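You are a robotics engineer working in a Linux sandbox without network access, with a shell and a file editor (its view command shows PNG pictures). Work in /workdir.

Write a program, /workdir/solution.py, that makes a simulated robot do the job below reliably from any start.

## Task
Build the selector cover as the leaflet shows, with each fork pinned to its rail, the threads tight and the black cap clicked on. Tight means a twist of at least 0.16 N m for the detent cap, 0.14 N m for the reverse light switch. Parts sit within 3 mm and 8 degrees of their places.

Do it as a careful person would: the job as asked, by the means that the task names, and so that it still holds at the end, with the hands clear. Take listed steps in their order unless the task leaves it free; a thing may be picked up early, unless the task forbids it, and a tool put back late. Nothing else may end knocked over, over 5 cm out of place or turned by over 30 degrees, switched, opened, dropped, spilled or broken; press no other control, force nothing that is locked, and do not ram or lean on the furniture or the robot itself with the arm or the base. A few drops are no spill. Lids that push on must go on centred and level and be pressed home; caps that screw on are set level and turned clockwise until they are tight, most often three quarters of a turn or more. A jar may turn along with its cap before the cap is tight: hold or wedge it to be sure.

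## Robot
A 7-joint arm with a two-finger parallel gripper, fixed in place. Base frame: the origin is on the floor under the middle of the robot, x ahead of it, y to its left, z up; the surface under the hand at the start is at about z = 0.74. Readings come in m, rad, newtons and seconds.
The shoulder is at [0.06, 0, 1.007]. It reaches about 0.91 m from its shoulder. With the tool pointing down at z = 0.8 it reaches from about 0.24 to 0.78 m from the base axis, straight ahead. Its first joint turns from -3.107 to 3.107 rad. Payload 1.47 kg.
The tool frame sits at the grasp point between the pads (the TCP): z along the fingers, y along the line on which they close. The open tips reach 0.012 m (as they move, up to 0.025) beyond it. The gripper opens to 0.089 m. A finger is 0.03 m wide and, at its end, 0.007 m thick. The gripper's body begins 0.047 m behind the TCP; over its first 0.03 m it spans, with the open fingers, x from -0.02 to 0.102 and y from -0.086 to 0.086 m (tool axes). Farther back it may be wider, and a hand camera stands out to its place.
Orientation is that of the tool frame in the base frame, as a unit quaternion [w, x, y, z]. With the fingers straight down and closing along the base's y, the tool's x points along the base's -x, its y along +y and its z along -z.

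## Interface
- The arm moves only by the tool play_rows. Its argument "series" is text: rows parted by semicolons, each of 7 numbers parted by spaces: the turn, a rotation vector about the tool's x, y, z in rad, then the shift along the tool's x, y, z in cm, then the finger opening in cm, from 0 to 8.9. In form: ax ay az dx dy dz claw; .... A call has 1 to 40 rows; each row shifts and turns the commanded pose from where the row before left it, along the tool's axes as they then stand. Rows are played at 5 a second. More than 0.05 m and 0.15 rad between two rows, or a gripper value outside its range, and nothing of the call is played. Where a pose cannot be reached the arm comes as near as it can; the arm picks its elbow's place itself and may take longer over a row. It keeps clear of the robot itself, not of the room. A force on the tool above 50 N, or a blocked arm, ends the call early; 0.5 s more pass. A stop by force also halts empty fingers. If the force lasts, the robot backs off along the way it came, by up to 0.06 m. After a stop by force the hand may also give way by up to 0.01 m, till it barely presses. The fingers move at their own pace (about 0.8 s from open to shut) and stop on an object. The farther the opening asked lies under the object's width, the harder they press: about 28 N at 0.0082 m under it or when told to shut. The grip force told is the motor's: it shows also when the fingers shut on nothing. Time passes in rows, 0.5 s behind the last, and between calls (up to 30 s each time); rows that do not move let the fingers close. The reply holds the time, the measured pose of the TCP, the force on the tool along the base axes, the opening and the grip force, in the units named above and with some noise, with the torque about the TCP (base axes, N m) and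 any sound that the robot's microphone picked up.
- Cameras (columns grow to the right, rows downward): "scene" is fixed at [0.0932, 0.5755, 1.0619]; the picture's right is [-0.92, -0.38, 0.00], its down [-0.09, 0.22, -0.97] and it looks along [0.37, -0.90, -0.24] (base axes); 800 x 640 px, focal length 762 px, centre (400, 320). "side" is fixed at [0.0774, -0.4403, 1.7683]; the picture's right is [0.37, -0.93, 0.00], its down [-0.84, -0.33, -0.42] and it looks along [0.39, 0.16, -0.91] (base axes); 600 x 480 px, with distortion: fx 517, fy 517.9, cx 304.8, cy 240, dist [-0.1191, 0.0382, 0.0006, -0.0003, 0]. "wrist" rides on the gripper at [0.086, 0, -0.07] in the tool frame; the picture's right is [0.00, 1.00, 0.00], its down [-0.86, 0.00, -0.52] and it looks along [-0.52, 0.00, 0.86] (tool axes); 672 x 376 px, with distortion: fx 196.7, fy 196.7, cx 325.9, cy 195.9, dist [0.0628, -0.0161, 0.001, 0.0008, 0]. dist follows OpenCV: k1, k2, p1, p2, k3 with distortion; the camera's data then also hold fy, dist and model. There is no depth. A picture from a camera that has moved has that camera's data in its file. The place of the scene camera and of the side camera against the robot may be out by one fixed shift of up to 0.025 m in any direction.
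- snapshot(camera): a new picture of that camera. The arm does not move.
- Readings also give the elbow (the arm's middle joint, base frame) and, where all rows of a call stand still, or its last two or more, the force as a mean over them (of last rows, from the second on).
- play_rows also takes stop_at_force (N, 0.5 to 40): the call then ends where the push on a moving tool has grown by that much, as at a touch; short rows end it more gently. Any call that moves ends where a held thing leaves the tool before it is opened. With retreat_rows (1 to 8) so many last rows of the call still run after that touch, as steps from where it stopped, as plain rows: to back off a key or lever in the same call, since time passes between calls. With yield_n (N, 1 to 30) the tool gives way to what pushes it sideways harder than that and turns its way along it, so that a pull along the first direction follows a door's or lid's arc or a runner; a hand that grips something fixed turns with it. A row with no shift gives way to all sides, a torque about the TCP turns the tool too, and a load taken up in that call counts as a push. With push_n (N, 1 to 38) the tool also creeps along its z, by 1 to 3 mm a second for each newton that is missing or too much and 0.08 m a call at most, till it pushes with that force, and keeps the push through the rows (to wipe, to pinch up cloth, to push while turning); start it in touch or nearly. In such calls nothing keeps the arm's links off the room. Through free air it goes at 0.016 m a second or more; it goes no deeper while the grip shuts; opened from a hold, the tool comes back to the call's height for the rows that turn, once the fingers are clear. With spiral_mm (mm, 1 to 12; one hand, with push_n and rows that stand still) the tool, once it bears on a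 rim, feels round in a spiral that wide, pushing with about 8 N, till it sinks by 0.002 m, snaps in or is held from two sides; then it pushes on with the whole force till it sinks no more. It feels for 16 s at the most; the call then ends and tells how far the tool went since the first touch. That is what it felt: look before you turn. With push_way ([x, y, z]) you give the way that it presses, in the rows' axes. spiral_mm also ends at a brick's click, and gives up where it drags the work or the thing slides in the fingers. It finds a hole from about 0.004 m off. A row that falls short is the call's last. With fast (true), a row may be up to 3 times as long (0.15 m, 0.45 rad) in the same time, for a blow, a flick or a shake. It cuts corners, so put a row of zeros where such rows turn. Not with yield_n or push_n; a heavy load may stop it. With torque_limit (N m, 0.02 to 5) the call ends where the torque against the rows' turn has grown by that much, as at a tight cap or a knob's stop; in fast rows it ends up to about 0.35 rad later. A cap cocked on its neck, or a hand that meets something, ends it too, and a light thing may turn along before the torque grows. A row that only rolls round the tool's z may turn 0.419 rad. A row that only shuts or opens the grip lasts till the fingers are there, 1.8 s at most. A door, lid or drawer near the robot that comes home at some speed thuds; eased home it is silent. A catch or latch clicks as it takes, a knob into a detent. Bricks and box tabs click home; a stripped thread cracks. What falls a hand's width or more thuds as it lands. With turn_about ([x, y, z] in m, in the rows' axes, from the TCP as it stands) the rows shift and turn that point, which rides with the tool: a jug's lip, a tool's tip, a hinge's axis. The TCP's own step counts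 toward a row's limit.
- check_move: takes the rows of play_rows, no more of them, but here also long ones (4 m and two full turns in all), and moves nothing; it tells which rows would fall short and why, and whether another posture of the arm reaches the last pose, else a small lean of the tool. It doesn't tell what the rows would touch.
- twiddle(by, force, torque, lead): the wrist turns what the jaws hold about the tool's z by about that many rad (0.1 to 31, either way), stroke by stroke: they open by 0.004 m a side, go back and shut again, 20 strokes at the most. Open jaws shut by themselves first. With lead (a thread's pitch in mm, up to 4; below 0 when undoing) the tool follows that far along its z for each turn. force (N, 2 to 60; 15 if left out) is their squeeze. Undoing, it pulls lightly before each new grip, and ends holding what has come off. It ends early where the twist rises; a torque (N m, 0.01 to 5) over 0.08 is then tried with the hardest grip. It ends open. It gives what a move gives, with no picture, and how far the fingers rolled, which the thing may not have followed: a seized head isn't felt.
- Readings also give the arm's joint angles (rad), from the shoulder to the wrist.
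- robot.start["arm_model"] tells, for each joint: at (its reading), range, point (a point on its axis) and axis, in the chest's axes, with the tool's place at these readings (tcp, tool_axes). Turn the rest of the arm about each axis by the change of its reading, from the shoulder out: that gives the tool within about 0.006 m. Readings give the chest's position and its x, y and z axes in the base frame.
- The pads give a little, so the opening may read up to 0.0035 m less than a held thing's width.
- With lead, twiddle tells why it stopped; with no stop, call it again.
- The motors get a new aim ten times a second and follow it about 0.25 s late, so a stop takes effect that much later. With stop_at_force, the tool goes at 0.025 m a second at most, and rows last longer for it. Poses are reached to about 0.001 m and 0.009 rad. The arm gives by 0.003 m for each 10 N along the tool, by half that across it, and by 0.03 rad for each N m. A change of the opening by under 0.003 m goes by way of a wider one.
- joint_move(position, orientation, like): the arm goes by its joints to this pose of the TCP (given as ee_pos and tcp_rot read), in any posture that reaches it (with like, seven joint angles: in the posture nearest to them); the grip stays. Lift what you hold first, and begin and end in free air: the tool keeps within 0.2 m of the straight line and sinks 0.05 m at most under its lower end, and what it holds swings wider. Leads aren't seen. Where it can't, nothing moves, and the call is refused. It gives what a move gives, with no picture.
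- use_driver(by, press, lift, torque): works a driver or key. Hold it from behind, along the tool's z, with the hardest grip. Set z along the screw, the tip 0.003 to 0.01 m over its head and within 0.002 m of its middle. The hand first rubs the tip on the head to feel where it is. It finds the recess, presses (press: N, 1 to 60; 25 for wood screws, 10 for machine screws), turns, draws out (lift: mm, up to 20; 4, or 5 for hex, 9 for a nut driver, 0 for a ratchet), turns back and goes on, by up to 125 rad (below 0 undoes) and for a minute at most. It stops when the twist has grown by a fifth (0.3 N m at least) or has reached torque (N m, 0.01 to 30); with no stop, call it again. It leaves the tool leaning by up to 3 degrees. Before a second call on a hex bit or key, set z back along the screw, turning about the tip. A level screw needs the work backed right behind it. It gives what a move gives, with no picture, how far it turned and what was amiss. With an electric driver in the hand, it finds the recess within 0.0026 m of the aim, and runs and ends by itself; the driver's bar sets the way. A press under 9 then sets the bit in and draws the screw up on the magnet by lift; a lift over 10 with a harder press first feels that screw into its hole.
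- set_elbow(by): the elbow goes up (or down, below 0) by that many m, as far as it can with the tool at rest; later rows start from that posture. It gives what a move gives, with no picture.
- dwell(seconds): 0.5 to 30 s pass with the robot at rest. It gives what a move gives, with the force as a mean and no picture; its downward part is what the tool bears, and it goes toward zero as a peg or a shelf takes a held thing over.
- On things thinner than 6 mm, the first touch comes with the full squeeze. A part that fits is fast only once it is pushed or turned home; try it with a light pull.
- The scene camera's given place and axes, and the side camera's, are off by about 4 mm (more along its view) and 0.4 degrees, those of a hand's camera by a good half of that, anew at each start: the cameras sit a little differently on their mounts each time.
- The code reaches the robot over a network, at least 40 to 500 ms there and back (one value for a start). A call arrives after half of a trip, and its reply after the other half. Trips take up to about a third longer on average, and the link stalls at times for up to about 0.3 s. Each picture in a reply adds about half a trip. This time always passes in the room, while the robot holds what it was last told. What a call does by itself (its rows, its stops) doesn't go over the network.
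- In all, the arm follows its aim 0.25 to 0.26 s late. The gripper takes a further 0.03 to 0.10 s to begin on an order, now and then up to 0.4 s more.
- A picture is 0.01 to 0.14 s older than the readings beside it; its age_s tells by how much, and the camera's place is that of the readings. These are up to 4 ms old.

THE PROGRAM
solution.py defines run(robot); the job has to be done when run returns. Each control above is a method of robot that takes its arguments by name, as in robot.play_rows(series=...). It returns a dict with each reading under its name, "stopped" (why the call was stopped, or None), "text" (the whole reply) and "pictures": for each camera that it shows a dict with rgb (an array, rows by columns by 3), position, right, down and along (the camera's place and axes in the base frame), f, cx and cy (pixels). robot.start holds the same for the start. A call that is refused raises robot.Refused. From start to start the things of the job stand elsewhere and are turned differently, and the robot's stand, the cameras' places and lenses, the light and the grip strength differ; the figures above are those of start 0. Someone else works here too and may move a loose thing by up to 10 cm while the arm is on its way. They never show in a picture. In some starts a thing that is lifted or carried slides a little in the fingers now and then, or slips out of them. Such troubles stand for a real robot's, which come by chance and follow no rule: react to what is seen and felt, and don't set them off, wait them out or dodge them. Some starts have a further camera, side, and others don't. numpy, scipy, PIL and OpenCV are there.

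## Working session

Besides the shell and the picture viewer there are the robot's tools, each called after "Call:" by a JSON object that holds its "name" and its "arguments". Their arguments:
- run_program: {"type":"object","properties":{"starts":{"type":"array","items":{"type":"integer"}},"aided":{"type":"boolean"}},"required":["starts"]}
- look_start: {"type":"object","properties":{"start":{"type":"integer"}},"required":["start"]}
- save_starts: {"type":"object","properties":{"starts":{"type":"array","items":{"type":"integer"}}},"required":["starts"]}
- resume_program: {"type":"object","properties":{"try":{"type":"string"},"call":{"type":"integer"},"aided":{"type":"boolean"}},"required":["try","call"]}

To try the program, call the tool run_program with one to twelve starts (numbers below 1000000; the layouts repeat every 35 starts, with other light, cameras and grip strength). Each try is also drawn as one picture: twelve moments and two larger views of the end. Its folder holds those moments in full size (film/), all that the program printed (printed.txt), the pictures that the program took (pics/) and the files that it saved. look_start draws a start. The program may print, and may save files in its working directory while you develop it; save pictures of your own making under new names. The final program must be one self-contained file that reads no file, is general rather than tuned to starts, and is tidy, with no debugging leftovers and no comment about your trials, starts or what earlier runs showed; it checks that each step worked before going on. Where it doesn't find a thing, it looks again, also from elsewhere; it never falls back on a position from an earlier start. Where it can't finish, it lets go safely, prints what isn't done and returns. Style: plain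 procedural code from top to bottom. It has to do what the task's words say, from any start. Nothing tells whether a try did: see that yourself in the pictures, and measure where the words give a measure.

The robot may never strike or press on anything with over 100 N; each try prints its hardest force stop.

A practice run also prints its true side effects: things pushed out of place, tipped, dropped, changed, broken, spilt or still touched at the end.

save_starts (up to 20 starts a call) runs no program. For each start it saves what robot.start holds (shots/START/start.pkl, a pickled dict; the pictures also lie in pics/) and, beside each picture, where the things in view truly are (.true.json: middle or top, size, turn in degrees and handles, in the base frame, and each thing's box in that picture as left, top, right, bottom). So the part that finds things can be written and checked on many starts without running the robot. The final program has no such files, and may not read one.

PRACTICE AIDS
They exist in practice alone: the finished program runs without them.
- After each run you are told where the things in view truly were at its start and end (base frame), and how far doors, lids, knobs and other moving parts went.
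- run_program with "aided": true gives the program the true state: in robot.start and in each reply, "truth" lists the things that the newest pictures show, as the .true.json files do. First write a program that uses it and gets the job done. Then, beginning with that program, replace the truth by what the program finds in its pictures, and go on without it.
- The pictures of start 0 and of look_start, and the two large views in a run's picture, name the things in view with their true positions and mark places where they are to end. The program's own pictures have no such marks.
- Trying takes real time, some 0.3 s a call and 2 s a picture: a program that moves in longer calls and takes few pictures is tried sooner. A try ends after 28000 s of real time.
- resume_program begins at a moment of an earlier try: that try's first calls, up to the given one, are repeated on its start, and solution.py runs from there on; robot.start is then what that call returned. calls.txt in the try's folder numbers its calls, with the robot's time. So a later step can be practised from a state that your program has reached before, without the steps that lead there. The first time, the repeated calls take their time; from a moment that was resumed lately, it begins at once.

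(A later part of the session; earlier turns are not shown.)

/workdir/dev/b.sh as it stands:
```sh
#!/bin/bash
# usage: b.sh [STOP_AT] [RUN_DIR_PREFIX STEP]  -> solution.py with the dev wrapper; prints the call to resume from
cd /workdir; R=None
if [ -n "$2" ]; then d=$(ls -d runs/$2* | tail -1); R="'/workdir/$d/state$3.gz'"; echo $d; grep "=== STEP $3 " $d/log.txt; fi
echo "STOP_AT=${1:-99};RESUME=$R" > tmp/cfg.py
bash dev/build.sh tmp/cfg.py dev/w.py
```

```bash
cd /workdir && cat dev/sim.py; cat dev/w.py
```

```text
# sim.py [-s SEED] [-p SLIP] [-v] layouts... : kinematic dry run with perfect perception
exec(open('/workdir/dev/env4.py').read())
import argparse,traceback,builtins
from scipy.spatial import ConvexHull
np.set_printoptions(precision=2,suppress=True,linewidth=200)
ap=argparse.ArgumentParser();ap.add_argument('-s',type=int,default=0);ap.add_argument('-p',type=float,default=0);ap.add_argument('-m',type=int,default=0);ap.add_argument('-v',action='store_true');ap.add_argument('L',type=int,nargs='*');A=ap.parse_args()
S=Record()
def say(*a):
    S.log.append(' '.join(map(str,a)))
    if A.v: builtins.print(S.calls,*a,flush=True)
print=say
def rest_pose(shape,rng):
    hull=ConvexHull(shape.corners);com=shape.skin[:,0].mean(0);E=hull.equations;d=unit(rng.normal(size=3))
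    for _ in range(50):
        k=np.argmin(np.where(E[:,:3]@d>1e-6,-(E[:,:3]@com+E[:,3])/np.maximum(E[:,:3]@d,1e-6),np.inf));n=E[k,:3]
        if n@d>1-1e-7: break
        d=n
    return turn(rng.uniform(0,7)*Z)@Rotation.align_vectors([-Z],[n])[0].as_matrix()
def scatter(cell,part,near,R,reach):
    chart=chart_of(cell,[p for p in cell.parts+S.lost if p is not part])
    for k in range(2000):
        xy=near+min(0.2,reach+k*0.0002)*np.sqrt(S.rng.uniform())*heading(S.rng.uniform(0,7))
        for level in (TABLE,TABLE+0.01):
            T=pose((xy-R@part.shape.middle)*[1,1,0]+(level-(part.shape.corners@R[2]).min())*Z,R)
            along,depth,_=apply(inverse(cell.bench),xy)
            if rise(chart.fine,T[None],part.shape.skin[:,0])[0]<0.0005 and abs(height_at(chart.fine,xy[None])[0]-level)<MM and 0.02<depth<0.48 and abs(along)<0.55 and np.linalg.norm((xy-SHOULDER)[:2])<0.84: return T
    raise Exception('no spot')
class Mock:
    class Refused(Exception): pass
    def __init__(s,model):
        s.model=model;s.T=pose_at([S.rng.uniform(-.5,.5),0.4,1.05,0,0,S.rng.uniform(2.6,3.7)]);s.w=WIDE;s.j=postures(model,s.T[None])[0][0];s.j[6]=np.clip(s.j[6],-3.05,3.05);s.turns=0
        s.start=s.reply()|{'arm_model':model}
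    def reply(s,stopped=None,text=''):
        S.calls+=1
        return {'t':0,'ee_pos':s.T[:3,3].tolist(),'tcp_rot':np.roll(Rotation.from_matrix(s.T[:3,:3]).as_quat(),1).tolist(),'joint angles':s.j.tolist(),'grip_width':s.w,'gripper_force':20,'force':[0,0,0],'wrist_torque':[0,0,0.25*S.shut],'stopped':stopped,'text':text}
    def dwell(s,seconds): return s.reply()
    def joint_move(s,position,orientation,like): s.j=np.array(like);s.j[6]=np.clip(s.j[6],-3.05,3.05);return s.reply()
    def play_rows(s,series,**o):
        rows=np.array([r.split() for r in series.split(';')],float);T=s.T;P=[]
        for r in rows:
            lim=3 if o.get('fast') else 1
            assert np.linalg.norm(r[3:6])<=5*lim and np.linalg.norm(r[:3])<=0.15*lim+1e-9,r
            T=T@pose(r[3:6]/100,turn(r[:3]));P.append(T)
        cell=S.cell;claw=rows[-1,6]/100
        S.shut=claw<s.w-0.004 or (S.shut and claw<s.w);s.w=claw+0.0085*(S.shut and claw>0)
        J,_,room=postures(s.model,np.array(P));J[:,6]=np.unwrap(np.append(s.j[6],J[:,6]))[1:]
        low,high=np.array(s.model['range']).T
        bad=(room[:,0]==-1)|(abs(J[:,6])>3.3)|((J<low-0.1)|(J>high+0.1))[:,:6].any(1)
        n=np.argmax(bad) if bad.any() else len(P);stop=None;text='out of reach' if bad.any() else ''
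        if bad.any(): say('OOR',stance_of(P[n]),J[n],[f.name for f in traceback.extract_stack()][-6:-3])
        if 'torque_limit' in o:
            s.turns+=len(P)*0.14
            if s.turns>18: n=int(S.rng.integers(1,n+1)) if n else 0;stop='torque'
        if cell and cell.held and n>3 and not o and S.rng.uniform()<A.p*n/40:
            n=int(S.rng.integers(1,n));part=cell.held;part.pose=scatter(cell,part,P[n][:3,3],rest_pose(part.shape,S.rng),0.04);S.lost.append(part);S.gone=part
            stop=text='the held thing left the tool';say('SLIP',desc(part))
        if cell and cell.held and n and not stop:
            pts=np.concatenate([apply(T@cell.held.in_hand,cell.held.shape.edges[::7,0]) for T in P[:n:2]+[P[n-1]]])
            if (height_at(S.fixed,pts)>np.maximum(pts[:,2],TABLE+0.001)).any(): say('HIT',cell.held.name,[f.name for f in traceback.extract_stack()][-7:-3])
        if n: s.T=P[n-1];s.j=J[n-1]
        return s.reply(stop,text)
def look(cell): return None
def fit(cell,views,thing,*a,**k): return 0.7
def holds(cell,width): return not(cell.held and cell.held is S.gone)
def track_cover(cell,views): pass
def refind_cover(cell): say("COVER",cell.cover.pose[:3,3]*1000)
def measure_held(cell):
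    move(cell,line(cell.aim,aloft(cell,chart_of(cell,cell.parts),cell.aim@pose(np.array([12,12,0])*MM))));cell.held.pose=cell.tool@cell.held.in_hand;return []
def refresh(cell,views,point,radius):
    for p in [p for p in S.lost if np.linalg.norm((middle_of(p)-point)[:2])<radius+0.02]:
        S.lost=[q for q in S.lost if q is not p];cell.parts.append(thing_at(cell,p.name,p.pose));cell.parts[-1].merit=0.6
def find_loose(cell,views,places,fits=()): refresh(cell,views,SHOULDER,2)
def get_bearings(cell):
    straighten(cell);ring_views(cell,[0.3]);close_views(cell,apply(cell.cover.pose,0.04*Z),5,spun=True)
_survey=globals()['survey']
exec(''.join(__import__('re').findall(r'\ndef survey.*?\n\n\n',open('/workdir/src/h_looking.py').read(),16)).replace('def survey','def real_survey'))
def survey(cell,phase=0.0):
    S.lost+=[p for p in cell.parts if not p.placed];real_survey(cell,phase)
def inspect(cell,step,part):
    close_views(cell,part.pose[:3,3] if step.name=='rail' else middle_of(part),2);seat=cell.cover.pose@step.seat
    n=S.seen[id(step)]=S.seen.get(id(step),0)+1
    if step.name=='rail':
        off=inverse(seat)@part.pose;part.pose=seat@pose(off[1,3]*Y,turn(roll_of(part,seat)*Y))
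    else:
        high=(step.thread or 0.003*bool(step.press))*(n==1);part.pose=pose(seat[:3,3]+high*Z,turn(S.rng.uniform(0,7)*Z) if step.thread else seat[:3,:3]);cell.clicks=n>1
        if n==1: S.robot.turns=0
    return seat
_feel=feel
def feel(cell,by,force,step=0.0012): return _feel(cell,by*(0.66 if force==2.5 else 1),force,step)
_sd=set_down
def set_down(cell,plan):
    part=cell.held;_sd(cell,plan);part.pose=plan.goal
    if not plan.end and part.name!='rail': part.pose=scatter(cell,part,middle_of(part),rest_pose(part.shape,S.rng),0.01)
def presumed_in(cell,step,spot): return None
_route=route
def route(cell,chart,goal):
    try: return _route(cell,chart,goal)
    except Setback: say('NOROUTE',stance_of(cell.aim),stance_of(goal),[f.name for f in traceback.extract_stack()][-4:-2]);raise
_connect=connect
def connect(robot):
    globals()['all_shapes']=lambda:SHAPES
    cell=_connect(robot);d=S.d;F={n:thing_at(cell,n,T) for n,T in d['fix'].items()}
    cell.cover=F['cover'];cell.large=[F['cover'],F['leaflet']];cell.boards=[F['left board'],F['right board']];cell.bench=d['bench'];cell.clutter=d['clutter'];cell.cover.lost=False
    pl=grid(3).reshape(-1,3);along,depth,_=apply(inverse(cell.bench),pl).T;cell.places=pl[(abs(along)<0.57)&(depth>-0.012)&(depth<0.52)]
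    S.fixed=np.maximum(cell.clutter,heights_of([F['leaflet']]))
    S.lost=[thing_at(cell,n,T) for n,T in d['parts']]
    for n in COUNTS:
        for _ in range(COUNTS[n]-sum(p.name==n for p in S.lost)):
            p=thing_at(cell,n,np.eye(4));p.pose=scatter(cell,p,cell.boards[1].pose[:3,3],np.eye(3),0.1);S.lost.append(p)
    for k in S.rng.permutation(len(S.lost))[:A.m]:
        p=S.lost[k];R=turn(S.rng.uniform(-1,1)*Z)@p.pose[:3,:3]
        if p.name not in('pin','plunger') or S.rng.uniform()<.5: p.pose=scatter(cell,p,middle_of(p),R if S.rng.uniform()<.6 else rest_pose(p.shape,S.rng),0.1)
    S.cell=cell;return cell
def spy(name,show=lambda r,*a:''):
    f=globals()[name]
    def g(*a,**k):
        S.count[name]=S.count.get(name,0)+1
        if A.v: builtins.print(S.calls,' ',name,show(*a))
        return f(*a,**k)
    globals()[name]=g
spy('pick_up',lambda c,p,plan:desc(p)+' c%.1f'%plan.cost);spy('dislodge',lambda c,p:desc(p));spy('carry_out',lambda c,s:s.name);spy('shove_of',lambda c,p:desc(p));spy('poke',lambda c,p,*a:desc(p))
for s in A.L:
    S.__dict__.update(log=[],calls=0,rng=np.random.default_rng(A.s*100+s),d=pickle.load(gzip.open(f'/workdir/tmp/init/{s}.gz')),cell=None,shut=False,seen={},gone=None,count={});t=time.time()
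    S.robot=Mock(S.d['model'])
    try: run(S.robot)
    except Exception: say('CRASH',traceback.format_exc()[-700:])
    keys={}
    for l in S.log: keys.setdefault(l[:7] if l[:3] in('OOR','NOR') else l,[]).append(l)
    builtins.print(s,'FAIL' if any('Stopped' in l or 'CRASH' in l for l in S.log) else 'ok','calls',S.calls,'t %.0f'%(time.time()-t),{k:v for k,v in S.count.items() if k in('pick_up','dislodge','shove_of')},*['\n     %s x%d'%(v[0][:(900 if 'CRASH' in k else 150)],len(v)) for k,v in keys.items()],flush=True)

# ---- dev wrapper (logging, state saving, resume)
import pickle,time,resource,traceback,os,warnings,builtins
np.set_printoptions(precision=2,suppress=True,linewidth=200)
G=Record(tmax=2700,calls=0,pics=0,cell=None,depth=0,truth=None,looks=[])
def L(*a):
    t=G.cell.reply['t'] if G.cell else 0
    with open('log.txt','a') as f: builtins.print('%d %.0f %.0f'%(G.calls,t,time.process_time()),' '*G.depth,*a,file=f)
warnings.showwarning=lambda m,*a,**k:L('WARN',m,''.join(traceback.format_stack()[-6:-2]))
class Cap(BaseException): pass
G.nosight=0
def print(*a):
    L('PRINT',*a)
    G.nosight+='is in sight' in str(a[0])
    if G.nosight>=1 and 'is in sight' in str(a[0]): raise Cap('no sight')
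    if 'Stopped' in str(a[0]): builtins.print(*a)
class Spy:
    def __init__(s,r): s.r=r;s.start=r.start;s.Refused=r.Refused
    def __getattr__(s,n):
        f=getattr(s.r,n)
        def g(**k):
            G.calls+=1
            if G.cell and G.cell.reply['t']>G.tmax: raise Cap('time')
            try: r=f(**k)
            except s.Refused as e: L('REFUSED',n,str(e)[:200]);raise
            if n=='snapshot':
                G.pics+=1;p=r['pictures']['wrist'];G.looks.append(({k:v for k,v in p.items() if k!='rgb'},G.cell.reply['grip_width'],G.cell.reply['t']))
                if 'truth' in r: G.truth=r['truth']
            h=[l for l in r['text'].splitlines() if 'heard' in l or 'left the' in l]
            if h: L('HEARD',h)
            return r
        return g
def P(T): return '%s r%s'%(T[:3,3]*1000,turn_of(T[:3,:3])/DEG)
def PW(T): return '%s tilt %.0f'%((T[:3,3]*1000).round(0),np.arccos(np.clip(T[2,2],-1,1))/DEG)
def show(v):
    if isinstance(v,Record):
        if hasattr(v,'seat'): return 'step:'+v.name
        if hasattr(v,'shape'): return '<%s %s m%.2f>'%(v.name,PW(v.pose),v.merit)
        if hasattr(v,'hold'): return '<plan c%.1f lift %.1f hold %s>'%(v.cost,v.lift*1000,P(inverse(v.hold)))
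        return ''
    if isinstance(v,np.ndarray): return PW(v) if v.shape==(4,4) else str(v*1000) if v.shape==(3,) else ''
    if isinstance(v,float): return '%.4f'%v
    if isinstance(v,tuple): return '('+', '.join(map(show,v))+')'
    return str(v) if isinstance(v,(str,int,bool,np.bool_)) else ''
def spy(name,post=None,quiet=False):
    f=globals()[name]
    def g(*a,**k):
        if not quiet: L(name,*[s for s in map(show,a[1:]) if s])
        G.depth+=1
        try: r=f(*a,**k)
        finally: G.depth-=1
        m=post(r,*a) if post else show(r)
        if m: L(name,'->',m)
        return r
    globals()[name]=g
def offs(cell,step,part): return P(inverse(cell.cover.pose@step.seat)@part.pose)
for n in 'make_room locate dislodge pick_up set_down put_aside lower_in slide_in poke recover clear_corridor home_rail screw_down press_home refind_cover'.split(): spy(n)
spy('next_move',quiet=True);spy('stroke_of',lambda r,*a:'w%.0f %s %.0f deg'%(r[0].width*1000,P(inverse(r[1])),r[2]/DEG),True)
spy('twist',lambda r,c,*a:'%.2f %s tq %s F %s z %.1f w %.1f gf %.0f'%(r[0],(r[1] or '')[:30],c.reply['wrist_torque'][2],c.reply['force'],c.tool[2,3]*1000,c.reply['grip_width']*1000,c.reply['gripper_force']) if a[1]>0 else '',True)
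TQ=[];_tq=torque_about
def torque_about(c,a): TQ.append(_tq(c,a));return TQ[-1]
def _t(r,*a): m='%.3f %s'%(r,[int(100*t) for t in TQ]);TQ.clear();return m
spy('tighten',_t,True)
spy('survey',lambda r,c,*a:'missing %s leads %d mem %d'%(missing(c),len(c.leads),resource.getrusage(0).ru_maxrss/1e3))
spy('find_fixtures',lambda r,c,*a:'mount %s cover %s clarity %.2f'%(c.mount[:3,3]*1000,P(c.cover.pose),c.clarity))
spy('inspect',lambda r,c,s,p:offs(c,s,p),True)
spy('shut_on',lambda r,c,p,*a:'w %.1f f %.0f F %s'%(c.reply['grip_width']*1000,c.reply['gripper_force'],c.reply['force']) if G.depth<1 or not hasattr(p,'placed') or not p.placed else '',True)
spy('feel',lambda r,c,*a:'%s tool %s F %s'%(r,apply(inverse(c.cover.pose),c.tool[:3,3])*1000,np.array(c.reply['force'])@c.cover.pose[:3,:3]),True)
_mh=measure_held;_hg=hanging;G.hyp=[];G.held=[]
TN={'big fork':'big shift fork','small fork':'small shift fork','rail':'selector rail','pin':'fork pin','plunger':'detent plunger','spring':'detent spring','interlock':'interlock plunger','cap':'detent cap','switch':'reverse light switch','breather':'breather cap'}
def hanging(c,v,*a):
    g=_hg(c,v,*a);G.hyp.append((g.evidence,a));return g
def true_of(p,T):
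    m=apply(T,p.shape.middle);ts=[t for t in (G.truth or []) if t['name']==TN[p.name] and 'centre' in t]
    return min(ts,key=lambda t:np.linalg.norm(t['centre']-m)) if ts else None
def measure_held(cell):
    p=cell.held;a=p.in_hand;G.hyp=[]
    try: return _mh(cell)
    finally:
        b=p.in_hand;m=p.shape.middle;t=true_of(p,cell.tool@b)
        if G.hyp:
            e,h=max(G.hyp[1:]);G.held.append(dict(call=G.calls,pics=G.pics,name=p.name,before=a,after=b,width=p.width,tool=cell.tool,truth=t,hyp=G.hyp))
            L('held d',((apply(b,m)-apply(a,m))*1000).round(1),'sw %.1f'%(turn_of(b[:3,:3]@a[:3,:3].T)[1]/DEG),'ev %.0f alt %+.0f'%(G.hyp[0][0],e-G.hyp[0][0]),h,
              *(['TRUE',((apply(inverse(cell.tool),np.array(t['centre']))-apply(b,m))*1000).round(1),'tilt',t.get('tilt'),'vs %.0f'%(np.arccos(np.clip((cell.tool@b)[2,2],-1,1))/DEG)] if t else []))
G.wig=[];WIG=1
def _w(r,c,*a):
    m='%s n%d %s'%(r,len(G.wig),np.array(G.wig[-WIG:]).round(1).tolist());G.wig=[];return m
spy('wiggle',_w,True)
_mc=move_cover
def move_cover(cell,T):
    d,a=gap_between(T,cell.cover.pose)
    if d>0.0005 or a>0.4*DEG: L('cover moved',P(inverse(cell.cover.pose)@T))
    _mc(cell,T)
_play=play
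def play(cell,poses,**o):
    s=_play(cell,poses,**o)
    if 'push_n' in o and 'spiral_mm' not in o: G.wig.append([*apply(inverse(cell.cover.pose),cell.tool[:3,3])*1000,*np.array(cell.reply['force'])@cell.cover.pose[:3,:3]])
    if 'spiral_mm' in o: L('F',cell.reply['force'])
    if 'spiral_mm' in o: L('SPIRAL',apply(inverse(cell.cover.pose),cell.tool[:3,3])*1000,[l for l in cell.reply['text'].splitlines() if 'spiral' in l or 'touch' in l],s)
    elif s and not('torque_limit' in o): L('STOP',s[:60],'F',cell.reply['force'],'left %.1f'%(gap_between(cell.tool,poses[-1])[0]*1000))
    return s
_route=route
def route(cell,chart,goal):
    try: return _route(cell,chart,goal)
    except Setback: L('NOROUTE',stance_of(cell.aim),stance_of(goal));raise
def dump(cell,name,**k):
    d={a:b for a,b in vars(cell).items() if a not in('robot','shapes','grips','places','overviews')}
    class Pk(pickle.Pickler):
        def persistent_id(s,o):
            for n,sh in cell.shapes.items():
                if o is sh: return n
    import gzip
    with gzip.open(name,'wb',1) as f: Pk(f).dump(dict(cell=d,places=np.float32(cell.places),calls=G.calls,pics=G.pics,**k))
def undump(cell,name):
    import gzip
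    class Un(pickle.Unpickler):
        def persistent_load(s,n): return cell.shapes[n]
    D=Un(gzip.open(name)).load();vars(cell).update(D['cell']);cell.overviews=[];cell.places=np.float64(D['places']);return D
_connect=connect
def connect(robot):
    G.cell=cell=_connect(Spy(robot))
    if RESUME:
        D=undump(cell,RESUME);[vars(p).update(vars(thing_at(cell,p.name,p.pose))|vars(p)) for p in cell.parts];G.calls,G.pics=D['calls'],D['pics']
        globals()['leaflet_steps']=lambda f=leaflet_steps:f()[D['done']:]
        G.done=D['done'];globals()['find_fixtures']=lambda *c:None;sv=survey
        def once(c,*a): globals()['survey']=sv
        globals()['survey']=once
    return cell
G.done=0
_gb=get_bearings
def get_bearings(c): _gb(c);G.nfix=len(G.looks)
_co=carry_out
def carry_out(cell,step):
    if G.done==0 and not RESUME: pickle.dump(dict(looks=G.looks,n=G.nfix,clarity=cell.clarity,mount=cell.mount,fix={t.name:t.pose for t in cell.large+cell.boards},bench=cell.bench),open('survey0.pkl','wb'))
    dump(cell,'state%d.gz'%G.done,done=G.done);L('=== STEP',G.done,step.name)
    if G.done>=STOP_AT: raise Setback('dev stop')
    _co(cell,step);G.done+=1
_run=run
def run(robot):
    try: _run(robot)
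    except Cap as e: L('PRINT CAP',e);builtins.print('CAP',e)
    except Exception: L(traceback.format_exc());builtins.print('CRASH')
    pickle.dump(G.held,open('held.pkl','wb'));pickle.dump(G.looks,open('looks.pkl','wb'));L('END mem',resource.getrusage(0).ru_maxrss/1e3)
```

```bash
cd /workdir && bash dev/b.sh && free -m && (OMP_NUM_THREADS=1 nohup nice -n 19 python dev/sim.py -s 1 -p 0.15 -m 3 $(seq 12 34) > tmp/mock1.txt 2>&1 &) ; sleep 45; free -m
```

```text
built 2311 lines
               total        used        free      shared  buff/cache   available
Mem:            3984         383        3398          13         460        3601
Swap:              0           0           0
               total        used        free      shared  buff/cache   available
Mem:            3984         512        3263          13         465        3472
Swap:              0           0           0
```

Call:
{"name": "run_program", "arguments": {"starts": [99,102,103,104,130,80,35,36,40,42,43,44], "aided": true}}

```text
start 99: the program ran to its end; ended at 862 s after 548 calls; force stops 0; side effects: none; picture: runs/036_start99/film.png
truly, at the start (base frame, m): selector cover middle [0.526, 0.349, 0.771], turned -44.0 degrees; big shift fork middle [0.419, 0.174, 0.771], turned 19.0 degrees; selector rail middle [0.128, 0.53, 0.755], turned 8.0 degrees; fork pin middle [0.253, 0.326, 0.756], turned -166.0 degrees; detent plunger middle [0.34, 0.567, 0.759], turned -165.0 degrees; detent spring middle [0.302, 0.318, 0.745], turned -136.0 degrees; small shift fork middle [0.575, -0.019, 0.768], turned -143.0 degrees; selector rail middle [0.731, 0.031, 0.763], turned -45.0 degrees; fork pin middle [0.752, 0.177, 0.757], turned 27.0 degrees; detent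 plunger middle [0.624, 0.008, 0.769], turned 102.0 degrees; detent spring middle [0.723, 0.07, 0.758], turned 59.0 degrees; interlock plunger middle [0.494, 0.203, 0.747], turned 98.0 degrees; detent cap middle [0.371, 0.473, 0.769], turned -160.0 degrees; detent cap middle [0.737, 0.239, 0.754], turned -56.0 degrees; reverse light switch middle [0.658, 0.124, 0.77], turned 165.0 degrees; breather cap middle [0.413, 0.272, 0.747], turned 111.0 degrees
truly, at the end (base frame, m): selector cover middle [0.525, 0.348, 0.771], turned -44.0 degrees; big shift fork middle [0.493, 0.364, 0.799], turned -44.0 degrees; selector rail middle [0.494, 0.365, 0.78], turned 136.0 degrees; fork pin middle [0.486, 0.357, 0.788], turned -156.0 degrees; detent plunger middle [0.34, 0.567, 0.759], turned -165.0 degrees; detent spring middle [0.302, 0.318, 0.745], turned -136.0 degrees; small shift fork middle [0.542, 0.317, 0.796], turned -44.0 degrees; selector rail middle [0.544, 0.318, 0.78], turned 136.0 degrees; fork pin middle [0.752, 0.177, 0.757], turned 27.0 degrees; detent plunger middle [0.624, 0.008, 0.769], turned 102.0 degrees; detent spring middle [0.723, 0.07, 0.758], turned 59.0 degrees; interlock plunger middle [0.486, 0.199, 0.747], turned 102.0 degrees; detent cap middle [0.371, 0.473, 0.769], turned -160.0 degrees; detent cap middle [0.737, 0.239, 0.754], turned -56.0 degrees; reverse light switch middle [0.658, 0.124, 0.77], turned 165.0 degrees; breather cap middle [0.41, 0.261, 0.747], turned 110.0 degrees
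CAP no sight

start 102: the program ran to its end; ended at 321 s after 198 calls; force stops 0; side effects: none; picture: runs/036_start102/film.png
truly, at the start (base frame, m): selector cover middle [0.607, 0.352, 0.771], turned -45.0 degrees; big shift fork middle [0.442, 0.509, 0.781], turned -152.0 degrees; selector rail middle [0.179, 0.579, 0.748], turned 103.0 degrees; fork pin middle [0.296, 0.505, 0.756], turned 12.0 degrees; detent plunger middle [0.422, 0.245, 0.759], turned -12.0 degrees; detent spring middle [0.506, 0.504, 0.748], turned 38.0 degrees; small shift fork middle [0.54, 0.255, 0.768], turned -81.0 degrees; selector rail middle [0.725, -0.055, 0.756], turned 92.0 degrees; fork pin middle [0.853, 0.154, 0.757], turned 115.0 degrees; detent plunger middle [0.82, -0.035, 0.759], turned 134.0 degrees; detent spring middle [0.817, 0.248, 0.748], turned -74.0 degrees; interlock plunger middle [0.475, 0.407, 0.747], turned 44.0 degrees; detent cap middle [0.392, 0.303, 0.759], turned -96.0 degrees; detent cap middle [0.784, 0.054, 0.769], turned -22.0 degrees; reverse light switch middle [0.726, 0.202, 0.77], turned 7.0 degrees; breather cap middle [0.523, 0.121, 0.747], turned 114.0 degrees
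truly, at the end (base frame, m): selector cover middle [0.607, 0.352, 0.771], turned -45.0 degrees; big shift fork middle [0.575, 0.369, 0.799], turned -45.0 degrees; selector rail middle [0.179, 0.579, 0.748], turned 103.0 degrees; fork pin middle [0.296, 0.505, 0.757], turned 12.0 degrees; detent plunger middle [0.356, 0.455, 0.769], turned -33.0 degrees; small shift fork middle [0.623, 0.321, 0.796], turned -45.0 degrees; selector rail middle [0.725, -0.055, 0.756], turned 92.0 degrees; fork pin middle [0.853, 0.154, 0.757], turned 115.0 degrees; detent plunger middle [0.82, -0.035, 0.759], turned 134.0 degrees; detent spring middle [0.817, 0.248, 0.748], turned -74.0 degrees; interlock plunger middle [0.475, 0.407, 0.747], turned 44.0 degrees; detent cap middle [0.392, 0.303, 0.759], turned -96.0 degrees; detent cap middle [0.784, 0.054, 0.769], turned -22.0 degrees; reverse light switch middle [0.726, 0.202, 0.77], turned 7.0 degrees; breather cap middle [0.523, 0.121, 0.747], turned 114.0 degrees; second grey parts board middle [0.738, 0.094, 0.753], turned -45.0 degrees
CAP no sight

start 103: the program ran to its end; ended at 1295 s after 708 calls; force stops 0; side effects: none; picture: runs/036_start103/film.png
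truly, at the start (base frame, m): selector cover middle [0.535, 0.345, 0.771], turned 121.0 degrees; big shift fork middle [0.433, 0.195, 0.771], turned -84.0 degrees; selector rail middle [0.13, 0.545, 0.754], turned 41.0 degrees; fork pin middle [0.312, 0.493, 0.756], turned 67.0 degrees; detent plunger middle [0.161, 0.337, 0.759], turned -93.0 degrees; detent spring middle [0.105, 0.376, 0.748], turned -71.0 degrees; small shift fork middle [0.415, 0.075, 0.768], turned 15.0 degrees; selector rail middle [0.631, -0.116, 0.748], turned 99.0 degrees; fork pin middle [0.549, 0.02, 0.756], turned -140.0 degrees; detent plunger middle [0.479, 0.137, 0.759], turned -51.0 degrees; detent spring middle [0.686, 0.259, 0.748], turned 50.0 degrees; interlock plunger middle [0.243, 0.496, 0.757], turned -60.0 degrees; detent cap middle [0.322, 0.565, 0.759], turned 24.0 degrees; detent cap middle [0.492, 0.066, 0.769], turned -40.0 degrees; reverse light switch middle [0.4, 0.138, 0.76], turned -153.0 degrees; breather cap middle [0.686, 0.184, 0.747], turned 9.0 degrees
truly, at the end (base frame, m): selector cover middle [0.493, 0.319, 0.771], turned 122.0 degrees; big shift fork middle [0.52, 0.296, 0.799], turned 122.0 degrees; selector rail middle [0.519, 0.294, 0.78], turned 122.0 degrees; fork pin middle [0.528, 0.301, 0.787], turned -96.0 degrees; detent plunger middle [0.468, 0.263, 0.803], turned 65.0 degrees; small shift fork middle [0.484, 0.353, 0.796], turned 121.0 degrees; selector rail middle [0.483, 0.352, 0.78], turned 122.0 degrees; fork pin middle [0.493, 0.358, 0.787], turned 48.0 degrees; detent plunger middle [0.432, 0.321, 0.803], turned -55.0 degrees; detent spring middle [0.686, 0.259, 0.748], turned 50.0 degrees; interlock plunger middle [0.538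, 0.346, 0.78], turned -59.0 degrees; detent cap middle [0.322, 0.565, 0.759], turned 24.0 degrees; detent cap middle [0.492, 0.066, 0.769], turned -40.0 degrees; reverse light switch middle [0.4, 0.138, 0.76], turned -153.0 degrees; breather cap middle [0.686, 0.184, 0.747], turned 9.0 degrees; second grey parts board middle [0.631, 0.059, 0.753], turned -45.0 degrees
CAP no sight

start 104: the program ran to its end; ended at 1243 s after 665 calls; force stops 0; side effects: none; picture: runs/036_start104/film.png
truly, at the start (base frame, m): selector cover middle [0.528, -0.18, 0.771], turned -90.0 degrees; big shift fork middle [0.343, 0.11, 0.781], turned 145.0 degrees; selector rail middle [0.499, 0.134, 0.762], turned 166.0 degrees; fork pin middle [0.333, -0.232, 0.757], turned 102.0 degrees; detent plunger middle [0.628, -0.118, 0.759], turned -67.0 degrees; detent spring middle [0.308, 0.047, 0.745], turned 92.0 degrees; small shift fork middle [0.403, -0.313, 0.768], turned -175.0 degrees; selector rail middle [0.492, -0.526, 0.757], turned -89.0 degrees; fork pin middle [0.372, -0.269, 0.757], turned -116.0 degrees; detent plunger middle [0.5, -0.319, 0.759], turned 49.0 degrees; detent spring middle [0.502, -0.348, 0.758], turned 165.0 degrees; interlock plunger middle [0.358, 0.232, 0.747], turned 42.0 degrees; detent cap middle [0.602, 0.12, 0.759], turned -96.0 degrees; detent cap middle [0.38, -0.622, 0.754], turned 176.0 degrees; reverse light switch middle [0.275, -0.163, 0.76], turned 23.0 degrees; breather cap middle [0.42, -0.199, 0.747], turned 43.0 degrees
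truly, at the end (base frame, m): selector cover middle [0.528, -0.18, 0.771], turned -90.0 degrees; big shift fork middle [0.517, -0.146, 0.799], turned -91.0 degrees; selector rail middle [0.519, -0.214, 0.78], turned -90.0 degrees; fork pin middle [0.507, -0.214, 0.787], turned -178.0 degrees; detent plunger middle [0.628, -0.118, 0.759], turned -67.0 degrees; detent spring middle [0.308, 0.047, 0.745], turned 92.0 degrees; small shift fork middle [0.517, -0.214, 0.796], turned -90.0 degrees; selector rail middle [0.519, -0.146, 0.78], turned -90.0 degrees; fork pin middle [0.508, -0.145, 0.787], turned 18.0 degrees; detent plunger middle [0.578, -0.145, 0.803], turned -176.0 degrees; detent spring middle [0.504, -0.348, 0.758], turned 165.0 degrees; interlock plunger middle [0.475, -0.18, 0.78], turned -90.0 degrees; detent cap middle [0.602, 0.12, 0.759], turned -96.0 degrees; detent cap middle [0.38, -0.622, 0.754], turned 176.0 degrees; reverse light switch middle [0.275, -0.163, 0.76], turned 23.0 degrees; breather cap middle [0.42, -0.199, 0.747], turned 43.0 degrees
CAP no sight

start 130: the program ran to its end; ended at 319 s after 186 calls; force stops 0; side effects: none; picture: runs/036_start130/film.png
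truly, at the start (base frame, m): selector cover middle [0.591, 0.347, 0.771], turned -136.0 degrees; big shift fork middle [0.497, 0.171, 0.771], turned 31.0 degrees; selector rail middle [0.249, 0.568, 0.754], turned 70.0 degrees; fork pin middle [0.429, 0.576, 0.757], turned 106.0 degrees; detent plunger middle [0.46, 0.42, 0.769], turned -76.0 degrees; detent spring middle [0.403, 0.455, 0.758], turned -91.0 degrees; small shift fork middle [0.68, 0.254, 0.768], turned 119.0 degrees; selector rail middle [0.812, -0.028, 0.754], turned -95.0 degrees; fork pin middle [0.707, -0.058, 0.757], turned -129.0 degrees; detent plunger middle [0.617, 0.204, 0.759], turned -2.0 degrees; detent spring middle [0.879, 0.144, 0.748], turned 76.0 degrees; interlock plunger middle [0.337, 0.354, 0.757], turned 72.0 degrees; detent cap middle [0.376, 0.636, 0.759], turned -91.0 degrees; detent cap middle [0.761, 0.274, 0.759], turned -15.0 degrees; reverse light switch middle [0.672, -0.012, 0.76], turned 123.0 degrees; breather cap middle [0.52, 0.106, 0.747], turned -2.0 degrees
truly, at the end (base frame, m): selector cover middle [0.591, 0.347, 0.771], turned -136.0 degrees; big shift fork middle [0.607, 0.379, 0.799], turned -136.0 degrees; selector rail middle [0.249, 0.568, 0.754], turned 70.0 degrees; fork pin middle [0.429, 0.576, 0.757], turned 106.0 degrees; detent plunger middle [0.46, 0.42, 0.769], turned -76.0 degrees; detent spring middle [0.403, 0.455, 0.758], turned -91.0 degrees; small shift fork middle [0.68, 0.254, 0.768], turned 119.0 degrees; selector rail middle [0.812, -0.028, 0.754], turned -95.0 degrees; fork pin middle [0.707, -0.058, 0.757], turned -129.0 degrees; detent plunger middle [0.617, 0.204, 0.759], turned -2.0 degrees; detent spring middle [0.879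, 0.144, 0.748], turned 76.0 degrees; interlock plunger middle [0.337, 0.354, 0.757], turned 72.0 degrees; detent cap middle [0.376, 0.636, 0.759], turned -91.0 degrees; detent cap middle [0.761, 0.274, 0.759], turned -15.0 degrees; reverse light switch middle [0.672, -0.012, 0.76], turned 123.0 degrees; breather cap middle [0.564, 0.055, 0.747], turned 1.0 degrees
CAP no sight

start 80: the program ran to its end; ended at 186 s after 104 calls; force stops 0; side effects: none; picture: runs/036_start80/film.png
truly, at the start (base frame, m): selector cover middle [0.392, 0.461, 0.771], turned -45.0 degrees; big shift fork middle [0.255, 0.59, 0.781], turned -60.0 degrees; selector rail middle [0.023, 0.681, 0.756], turned 134.0 degrees; fork pin middle [0.308, 0.339, 0.757], turned 143.0 degrees; detent plunger middle [0.232, 0.731, 0.759], turned -70.0 degrees; detent spring middle [0.142, 0.596, 0.758], turned -94.0 degrees; small shift fork middle [0.602, 0.159, 0.778], turned 89.0 degrees; selector rail middle [0.393, 0.174, 0.748], turned 132.0 degrees; fork pin middle [0.289, 0.418, 0.757], turned 17.0 degrees; detent plunger middle [0.342, 0.375, 0.759], turned 135.0 degrees; detent spring middle [0.643, 0.094, 0.748], turned -44.0 degrees; interlock plunger middle [0.211, 0.441, 0.747], turned 64.0 degrees; detent cap middle [0.114, 0.752, 0.769], turned -5.0 degrees; detent cap middle [0.518, 0.035, 0.754], turned 169.0 degrees; reverse light switch middle [0.4, 0.295, 0.76], turned -78.0 degrees; breather cap middle [0.578, 0.419, 0.747], turned 122.0 degrees
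truly, at the end (base frame, m): selector cover middle [0.392, 0.461, 0.771], turned -45.0 degrees; big shift fork middle [0.255, 0.59, 0.781], turned -60.0 degrees; selector rail middle [0.023, 0.681, 0.756], turned 134.0 degrees; fork pin middle [0.308, 0.339, 0.757], turned 143.0 degrees; detent plunger middle [0.232, 0.731, 0.759], turned -70.0 degrees; detent spring middle [0.142, 0.596, 0.758], turned -94.0 degrees; small shift fork middle [0.602, 0.159, 0.778], turned 89.0 degrees; selector rail middle [0.393, 0.174, 0.748], turned 132.0 degrees; fork pin middle [0.289, 0.418, 0.757], turned 17.0 degrees; detent plunger middle [0.342, 0.375, 0.759], turned 135.0 degrees; detent spring middle [0.643, 0.094, 0.748], turned -44.0 degrees; interlock plunger middle [0.211, 0.441, 0.747], turned 64.0 degrees; detent cap middle [0.114, 0.752, 0.769], turned -5.0 degrees; detent cap middle [0.518, 0.035, 0.754], turned 169.0 degrees; reverse light switch middle [0.4, 0.295, 0.76], turned -78.0 degrees; breather cap middle [0.578, 0.419, 0.747], turned 122.0 degrees
CAP no sight

start 35: the program ran to its end; ended at 613 s after 319 calls; force stops 0; side effects: none; picture: runs/036_start35/film.png
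truly, at the start (base frame, m): selector cover middle [0.524, -0.335, 0.771], turned -94.0 degrees; big shift fork middle [0.374, 0.118, 0.771], turned 179.0 degrees; selector rail middle [0.392, -0.044, 0.758], turned -177.0 degrees; fork pin middle [0.276, 0.034, 0.747], turned -2.0 degrees; detent plunger middle [0.417, -0.405, 0.759], turned -94.0 degrees; detent spring middle [0.361, 0.08, 0.745], turned -180.0 degrees; small shift fork middle [0.397, -0.458, 0.768], turned 12.0 degrees; selector rail middle [0.477, -0.623, 0.758], turned 32.0 degrees; fork pin middle [0.361, -0.389, 0.757], turned -102.0 degrees; detent plunger middle [0.598, -0.59, 0.759], turned -85.0 degrees; detent spring middle [0.271, -0.334, 0.748], turned 165.0 degrees; interlock plunger middle [0.589, -0.046, 0.747], turned 62.0 degrees; detent cap middle [0.291, -0.217, 0.759], turned -177.0 degrees; detent cap middle [0.5, -0.497, 0.769], turned -38.0 degrees; reverse light switch middle [0.292, -0.395, 0.76], turned 119.0 degrees; breather cap middle [0.38, -0.35, 0.747], turned 86.0 degrees
truly, at the end (base frame, m): selector cover middle [0.524, -0.335, 0.771], turned -94.0 degrees; big shift fork middle [0.515, -0.3, 0.799], turned -95.0 degrees; selector rail middle [0.517, -0.3, 0.78], turned -94.0 degrees; fork pin middle [0.276, 0.034, 0.747], turned -2.0 degrees; detent plunger middle [0.417, -0.405, 0.759], turned -94.0 degrees; detent spring middle [0.361, 0.08, 0.745], turned -180.0 degrees; small shift fork middle [0.51, -0.368, 0.796], turned -95.0 degrees; selector rail middle [0.477, -0.623, 0.758], turned 32.0 degrees; fork pin middle [0.422, -0.52, 0.768], turned -89.0 degrees; detent plunger middle [0.598, -0.59, 0.759], turned -85.0 degrees; detent spring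 middle [0.271, -0.334, 0.748], turned 165.0 degrees; interlock plunger middle [0.589, -0.046, 0.747], turned 62.0 degrees; detent cap middle [0.291, -0.217, 0.759], turned -177.0 degrees; detent cap middle [0.5, -0.497, 0.769], turned -38.0 degrees; reverse light switch middle [0.292, -0.395, 0.76], turned 119.0 degrees; breather cap middle [0.337, -0.266, 0.747], turned 87.0 degrees
CAP no sight

start 36: the program ran to its end; ended at 673 s after 333 calls; force stops 0; side effects: none; picture: runs/036_start36/film.png
truly, at the start (base frame, m): selector cover middle [0.517, 0.172, 0.771], turned 54.0 degrees; big shift fork middle [0.453, 0.385, 0.781], turned 123.0 degrees; selector rail middle [0.355, 0.527, 0.754], turned 122.0 degrees; fork pin middle [0.343, 0.097, 0.757], turned -63.0 degrees; detent plunger middle [0.186, 0.306, 0.759], turned -151.0 degrees; detent spring middle [0.339, 0.397, 0.758], turned -124.0 degrees; small shift fork middle [0.643, 0.296, 0.768], turned 41.0 degrees; selector rail middle [0.716, -0.106, 0.757], turned -115.0 degrees; fork pin middle [0.859, 0.039, 0.757], turned -54.0 degrees; detent plunger middle [0.583, 0.05, 0.759], turned -131.0 degrees; detent spring middle [0.637, -0.134, 0.748], turned 26.0 degrees; interlock plunger middle [0.225, 0.253, 0.747], turned 108.0 degrees; detent cap middle [0.158, 0.433, 0.759], turned -150.0 degrees; detent cap middle [0.504, -0.015, 0.759], turned -55.0 degrees; reverse light switch middle [0.803, 0.141, 0.76], turned -114.0 degrees; breather cap middle [0.832, 0.085, 0.747], turned 103.0 degrees
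truly, at the end (base frame, m): selector cover middle [0.517, 0.172, 0.771], turned 54.0 degrees; big shift fork middle [0.506, 0.138, 0.799], turned 54.0 degrees; selector rail middle [0.355, 0.527, 0.754], turned 122.0 degrees; fork pin middle [0.343, 0.097, 0.757], turned -63.0 degrees; detent plunger middle [0.186, 0.306, 0.759], turned -151.0 degrees; detent spring middle [0.339, 0.397, 0.758], turned -124.0 degrees; small shift fork middle [0.643, 0.296, 0.768], turned 41.0 degrees; selector rail middle [0.716, -0.106, 0.757], turned -115.0 degrees; fork pin middle [0.859, 0.039, 0.757], turned -54.0 degrees; detent plunger middle [0.583, 0.05, 0.759], turned -131.0 degrees; interlock plunger middle [0.225, 0.253, 0.747], turned 108.0 degrees; detent cap middle [0.158, 0.433, 0.759], turned -150.0 degrees; detent cap middle [0.504, -0.015, 0.759], turned -55.0 degrees; reverse light switch middle [0.803, 0.141, 0.76], turned -114.0 degrees; breather cap middle [0.832, 0.085, 0.747], turned 103.0 degrees; first grey parts board middle [0.313, 0.377, 0.753], turned -45.0 degrees
CAP no sight

start 40: the program ran to its end; ended at 392 s after 195 calls; force stops 0; side effects: none; picture: runs/036_start40/film.png
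truly, at the start (base frame, m): selector cover middle [0.486, 0.525, 0.771], turned -51.0 degrees; big shift fork middle [0.361, 0.435, 0.771], turned -54.0 degrees; selector rail middle [0.144, 0.551, 0.758], turned 33.0 degrees; fork pin middle [0.2, 0.701, 0.756], turned 21.0 degrees; detent plunger middle [0.078, 0.537, 0.759], turned -154.0 degrees; detent spring middle [0.135, 0.627, 0.758], turned 91.0 degrees; small shift fork middle [0.715, 0.105, 0.768], turned -73.0 degrees; selector rail middle [0.672, 0.401, 0.748], turned 78.0 degrees; fork pin middle [0.404, 0.266, 0.757], turned -180.0 degrees; detent plunger middle [0.422, 0.196, 0.759], turned -54.0 degrees; detent spring middle [0.558, 0.313, 0.758], turned 101.0 degrees; interlock plunger middle [0.308, 0.758, 0.747], turned 73.0 degrees; detent cap middle [0.112, 0.494, 0.759], turned -17.0 degrees; detent cap middle [0.64, 0.045, 0.754], turned 46.0 degrees; reverse light switch middle [0.518, 0.136, 0.76], turned -16.0 degrees; breather cap middle [0.627, 0.127, 0.757], turned -125.0 degrees
truly, at the end (base frame, m): selector cover middle [0.486, 0.525, 0.771], turned -51.0 degrees; big shift fork middle [0.456, 0.545, 0.799], turned -52.0 degrees; selector rail middle [0.144, 0.551, 0.758], turned 33.0 degrees; fork pin middle [0.2, 0.701, 0.756], turned 21.0 degrees; detent plunger middle [0.078, 0.537, 0.759], turned -154.0 degrees; detent spring middle [0.135, 0.627, 0.758], turned 91.0 degrees; small shift fork middle [0.715, 0.105, 0.768], turned -73.0 degrees; selector rail middle [0.672, 0.401, 0.748], turned 78.0 degrees; fork pin middle [0.404, 0.266, 0.757], turned -180.0 degrees; detent plunger middle [0.422, 0.196, 0.759], turned -54.0 degrees; detent spring middle [0.558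, 0.313, 0.758], turned 101.0 degrees; interlock plunger middle [0.308, 0.758, 0.747], turned 73.0 degrees; detent cap middle [0.112, 0.494, 0.759], turned -17.0 degrees; detent cap middle [0.64, 0.045, 0.754], turned 46.0 degrees; reverse light switch middle [0.518, 0.136, 0.76], turned -16.0 degrees; breather cap middle [0.627, 0.127, 0.757], turned -125.0 degrees
CAP no sight

start 42: the program ran to its end; ended at 565 s after 295 calls; force stops 0; side effects: none; picture: runs/036_start42/film.png
truly, at the start (base frame, m): selector cover middle [0.471, 0.4, 0.771], turned -45.0 degrees; big shift fork middle [0.307, 0.38, 0.771], turned -117.0 degrees; selector rail middle [0.215, 0.555, 0.758], turned -138.0 degrees; fork pin middle [0.363, 0.583, 0.757], turned 172.0 degrees; detent plunger middle [0.326, 0.595, 0.769], turned 123.0 degrees; detent spring middle [0.04, 0.539, 0.745], turned -44.0 degrees; small shift fork middle [0.698, 0.273, 0.768], turned 26.0 degrees; selector rail middle [0.646, 0.034, 0.755], turned -103.0 degrees; fork pin middle [0.398, 0.284, 0.757], turned -148.0 degrees; detent plunger middle [0.345, 0.204, 0.759], turned 86.0 degrees; detent spring middle [0.454, 0.256, 0.748], turned -163.0 degrees; interlock plunger middle [0.186, 0.416, 0.757], turned -139.0 degrees; detent cap middle [0.102, 0.645, 0.759], turned 162.0 degrees; detent cap middle [0.373, 0.148, 0.759], turned -77.0 degrees; reverse light switch middle [0.461, 0.072, 0.76], turned -26.0 degrees; breather cap middle [0.419, 0.117, 0.747], turned 85.0 degrees
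truly, at the end (base frame, m): selector cover middle [0.471, 0.4, 0.771], turned -45.0 degrees; big shift fork middle [0.438, 0.417, 0.799], turned -45.0 degrees; selector rail middle [0.215, 0.555, 0.758], turned -138.0 degrees; fork pin middle [0.363, 0.583, 0.757], turned 172.0 degrees; detent plunger middle [0.326, 0.595, 0.769], turned 123.0 degrees; detent spring middle [0.04, 0.539, 0.745], turned -44.0 degrees; small shift fork middle [0.698, 0.273, 0.768], turned 26.0 degrees; selector rail middle [0.646, 0.034, 0.755], turned -103.0 degrees; fork pin middle [0.398, 0.284, 0.757], turned -148.0 degrees; detent plunger middle [0.345, 0.204, 0.759], turned 86.0 degrees; detent spring middle [0.454, 0.256, 0.748], turned -163.0 degrees; interlock plunger middle [0.186, 0.416, 0.757], turned -139.0 degrees; detent cap middle [0.102, 0.645, 0.759], turned 162.0 degrees; detent cap middle [0.373, 0.148, 0.759], turned -77.0 degrees; reverse light switch middle [0.461, 0.072, 0.76], turned -26.0 degrees; breather cap middle [0.419, 0.117, 0.747], turned 85.0 degrees
CAP no sight

start 43: the program ran to its end; ended at 431 s after 265 calls; force stops 0; side effects: none; picture: runs/036_start43/film.png
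truly, at the start (base frame, m): selector cover middle [0.536, 0.281, 0.771], turned -45.0 degrees; big shift fork middle [0.416, 0.334, 0.77], turned -121.0 degrees; selector rail middle [0.416, 0.515, 0.748], turned 84.0 degrees; fork pin middle [0.462, 0.431, 0.757], turned 87.0 degrees; detent plunger middle [0.203, 0.291, 0.759], turned -160.0 degrees; detent spring middle [0.279, 0.277, 0.758], turned 87.0 degrees; small shift fork middle [0.489, -0.012, 0.768], turned -145.0 degrees; selector rail middle [0.628, -0.074, 0.758], turned -145.0 degrees; fork pin middle [0.724, 0.102, 0.756], turned -149.0 degrees; detent plunger middle [0.682, 0.23, 0.759], turned 115.0 degrees; detent spring middle [0.466, 0.168, 0.748], turned -83.0 degrees; interlock plunger middle [0.173, 0.374, 0.757], turned 142.0 degrees; detent cap middle [0.387, 0.152, 0.759], turned -90.0 degrees; detent cap middle [0.45, 0.047, 0.759], turned 56.0 degrees; reverse light switch middle [0.657, 0.171, 0.77], turned 9.0 degrees; breather cap middle [0.762, -0.104, 0.747], turned -128.0 degrees
truly, at the end (base frame, m): selector cover middle [0.536, 0.281, 0.771], turned -45.0 degrees; big shift fork middle [0.504, 0.297, 0.799], turned -45.0 degrees; selector rail middle [0.416, 0.515, 0.748], turned 84.0 degrees; fork pin middle [0.462, 0.431, 0.757], turned 87.0 degrees; detent plunger middle [0.203, 0.291, 0.759], turned -160.0 degrees; detent spring middle [0.279, 0.277, 0.758], turned 87.0 degrees; small shift fork middle [0.548, 0.114, 0.763], turned -84.0 degrees; selector rail middle [0.628, -0.074, 0.758], turned -145.0 degrees; fork pin middle [0.724, 0.102, 0.756], turned -149.0 degrees; detent plunger middle [0.682, 0.23, 0.759], turned 115.0 degrees; detent spring middle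 [0.466, 0.168, 0.748], turned -83.0 degrees; interlock plunger middle [0.173, 0.374, 0.757], turned 142.0 degrees; detent cap middle [0.387, 0.152, 0.759], turned -90.0 degrees; detent cap middle [0.45, 0.047, 0.759], turned 56.0 degrees; reverse light switch middle [0.657, 0.171, 0.77], turned 9.0 degrees; breather cap middle [0.762, -0.104, 0.747], turned -128.0 degrees
Stopped: the small fork could not be fitted. Not done: small fork, rail, rail, pin, pin, interlock, plunger, plunger, spring, spring, cap, cap, switch, breather.

start 44: the program ran to its end; ended at 570 s after 308 calls; force stops 0; side effects: none; picture: runs/036_start44/film.png
truly, at the start (base frame, m): selector cover middle [0.473, 0.216, 0.771], turned -44.0 degrees; big shift fork middle [0.527, 0.359, 0.771], turned 122.0 degrees; selector rail middle [0.152, 0.525, 0.754], turned 81.0 degrees; fork pin middle [0.317, 0.264, 0.757], turned -134.0 degrees; detent plunger middle [0.566, 0.401, 0.759], turned 138.0 degrees; detent spring middle [0.48, 0.387, 0.748], turned 1.0 degrees; small shift fork middle [0.799, 0.217, 0.768], turned 73.0 degrees; selector rail middle [0.759, -0.076, 0.755], turned -92.0 degrees; fork pin middle [0.655, -0.078, 0.757], turned -56.0 degrees; detent plunger middle [0.618, 0.154, 0.759], turned -120.0 degrees; detent spring middle [0.827, 0.078, 0.758], turned 32.0 degrees; interlock plunger middle [0.34, 0.521, 0.765], turned 4.0 degrees; detent cap middle [0.446, 0.369, 0.754], turned 58.0 degrees; detent cap middle [0.592, -0.062, 0.759], turned -152.0 degrees; reverse light switch middle [0.749, 0.271, 0.76], turned -94.0 degrees; breather cap middle [0.642, 0.192, 0.747], turned 122.0 degrees
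truly, at the end (base frame, m): selector cover middle [0.473, 0.216, 0.771], turned -44.0 degrees; big shift fork middle [0.441, 0.232, 0.799], turned -43.0 degrees; selector rail middle [0.152, 0.525, 0.754], turned 81.0 degrees; fork pin middle [0.317, 0.264, 0.757], turned -134.0 degrees; detent plunger middle [0.566, 0.401, 0.759], turned 138.0 degrees; detent spring middle [0.48, 0.387, 0.748], turned 1.0 degrees; small shift fork middle [0.799, 0.217, 0.768], turned 73.0 degrees; selector rail middle [0.759, -0.076, 0.755], turned -92.0 degrees; fork pin middle [0.655, -0.078, 0.757], turned -56.0 degrees; detent plunger middle [0.618, 0.154, 0.759], turned -120.0 degrees; detent spring middle [0.827, 0.078, 0.758], turned 32.0 degrees; interlock plunger middle [0.34, 0.521, 0.765], turned 4.0 degrees; detent cap middle [0.446, 0.369, 0.754], turned 58.0 degrees; detent cap middle [0.592, -0.062, 0.759], turned -152.0 degrees; reverse light switch middle [0.749, 0.271, 0.76], turned -94.0 degrees; breather cap middle [0.642, 0.192, 0.747], turned 122.0 degrees
CAP no sight
```

```bash
cd /workdir; cat runs/036_start80/log.txt | cut -c1-220; cat runs/036_start130/log.txt | cut -c1-200 | tail -30
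```

```text
0 0 2  find_fixtures 0
6 11 4   REFUSED joint_move it found no way there; nothing moved
30 55 20  find_fixtures -> mount [-1.25  0.93  0.7 ] cover [391.96 460.63 740.  ] r[  0.     0.   -45.05] clarity 1.00
30 55 20  survey
50 86 35  survey -> missing ['spring', 'spring', 'cap', 'big fork', 'rail', 'small fork', 'breather', 'plunger'] leads 8 mem 251
50 86 35  === STEP 0 big fork
50 86 35  make_room
50 86 35  locate big fork
58 113 44   survey 0.4000
81 148 58   survey -> missing ['spring', 'spring', 'cap', 'big fork', 'rail', 'small fork', 'breather', 'plunger'] leads 11 mem 251
81 148 58   survey 0.8000
104 186 69   survey -> missing ['spring', 'spring', 'cap', 'big fork', 'rail', 'small fork', 'breather', 'plunger'] leads 10 mem 261
104 186 69  PRINT big fork: no big fork is in sight
104 186 69  PRINT CAP no sight
104 186 69  END mem 261.18
0 0 2  find_fixtures 0
34 62 20  find_fixtures -> mount [1.19 2.34 4.93] cover [590.68 347.51 740.  ] r[  -0.     -0.   -135.77] clarity 0.85
34 62 20  survey
42 78 32  survey -> missing ['pin', 'pin', 'switch', 'spring', 'cap', 'cap', 'rail', 'rail', 'small fork', 'plunger', 'plunger'] leads 18 mem 242
42 78 32  === STEP 0 big fork
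42 78 32  make_room
42 78 33  locate big fork
48 96 37  locate -> <big fork [497. 171. 740.] tilt 0 m0.76>
48 96 37  next_move -> <plan c0.5 lift 0.0 hold [ 7.17  0.   35.14] r[119.27 119.27  15.7 ]>
48 96 37  pick_up <big fork [497. 171. 740.] tilt 0 m0.76> <plan c0.5 lift 0.0 hold [ 7.17  0.   35.14] r[119.27 119.27  15.7 ]>
55 112 37   shut_on -> w 24.0 f 19 F [-0.5, -0.1, -0.8]
56 114 37  lower_in step:big fork <plan c0.5 lift 0.0 hold [ 7.17  0.   35.14] r[119.27 119.27  15.7 ]>
60 120 38   held d [-0.3  0.1 -0.2] sw 0.2 ev 203 alt -10 (2.5,) TRUE [0.2 0.4 0.5] tilt 0 vs 0
64 127 38    STOP stopped in row 9: the force on the tool changed by as much a F [-0.1, -0.1, -0.1] left 5.9
64 127 38   feel -> True tool [-33.63 -26.94  62.9 ] F [ 0.14  0.   -0.1 ]
68 133 38   wiggle -> True n4 [[-33.1, -26.8, 59.4, -3.8, 0.7, -0.2]]
69 134 38    STOP stopped in row 2: the force on the tool changed by as much a F [1.9, 1.2, 0.3] left 2.4
69 134 38   feel -> True tool [-33.21 -26.79  59.4 ] F [-2.2   0.47  0.3 ]
78 144 38  inspect -> [ 0.5  -0.16  0.48] r[ 0.11  0.09 -0.22]
78 144 38  press_home step:big fork <big fork [607. 379. 768.] tilt 0 m0.76> [608. 379. 768.] tilt 0
78 144 38  press_home -> True
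78 144 39  === STEP 1 small fork
78 144 39  locate small fork
104 183 50   survey 0.4000
116 199 58   survey -> missing ['pin', 'pin', 'switch', 'spring', 'spring', 'cap', 'cap', 'rail', 'rail', 'small fork', 'plunger', 'plunger'] leads 14 mem 247
162 278 80   survey 0.8000
170 289 87   survey -> missing ['pin', 'pin', 'switch', 'spring', 'spring', 'cap', 'cap', 'rail', 'rail', 'small fork', 'plunger', 'plunger'] leads 12 mem 247
186 319 93  PRINT small fork: no small fork is in sight
186 319 93  PRINT CAP no sight
186 319 93  END mem 247.768
```

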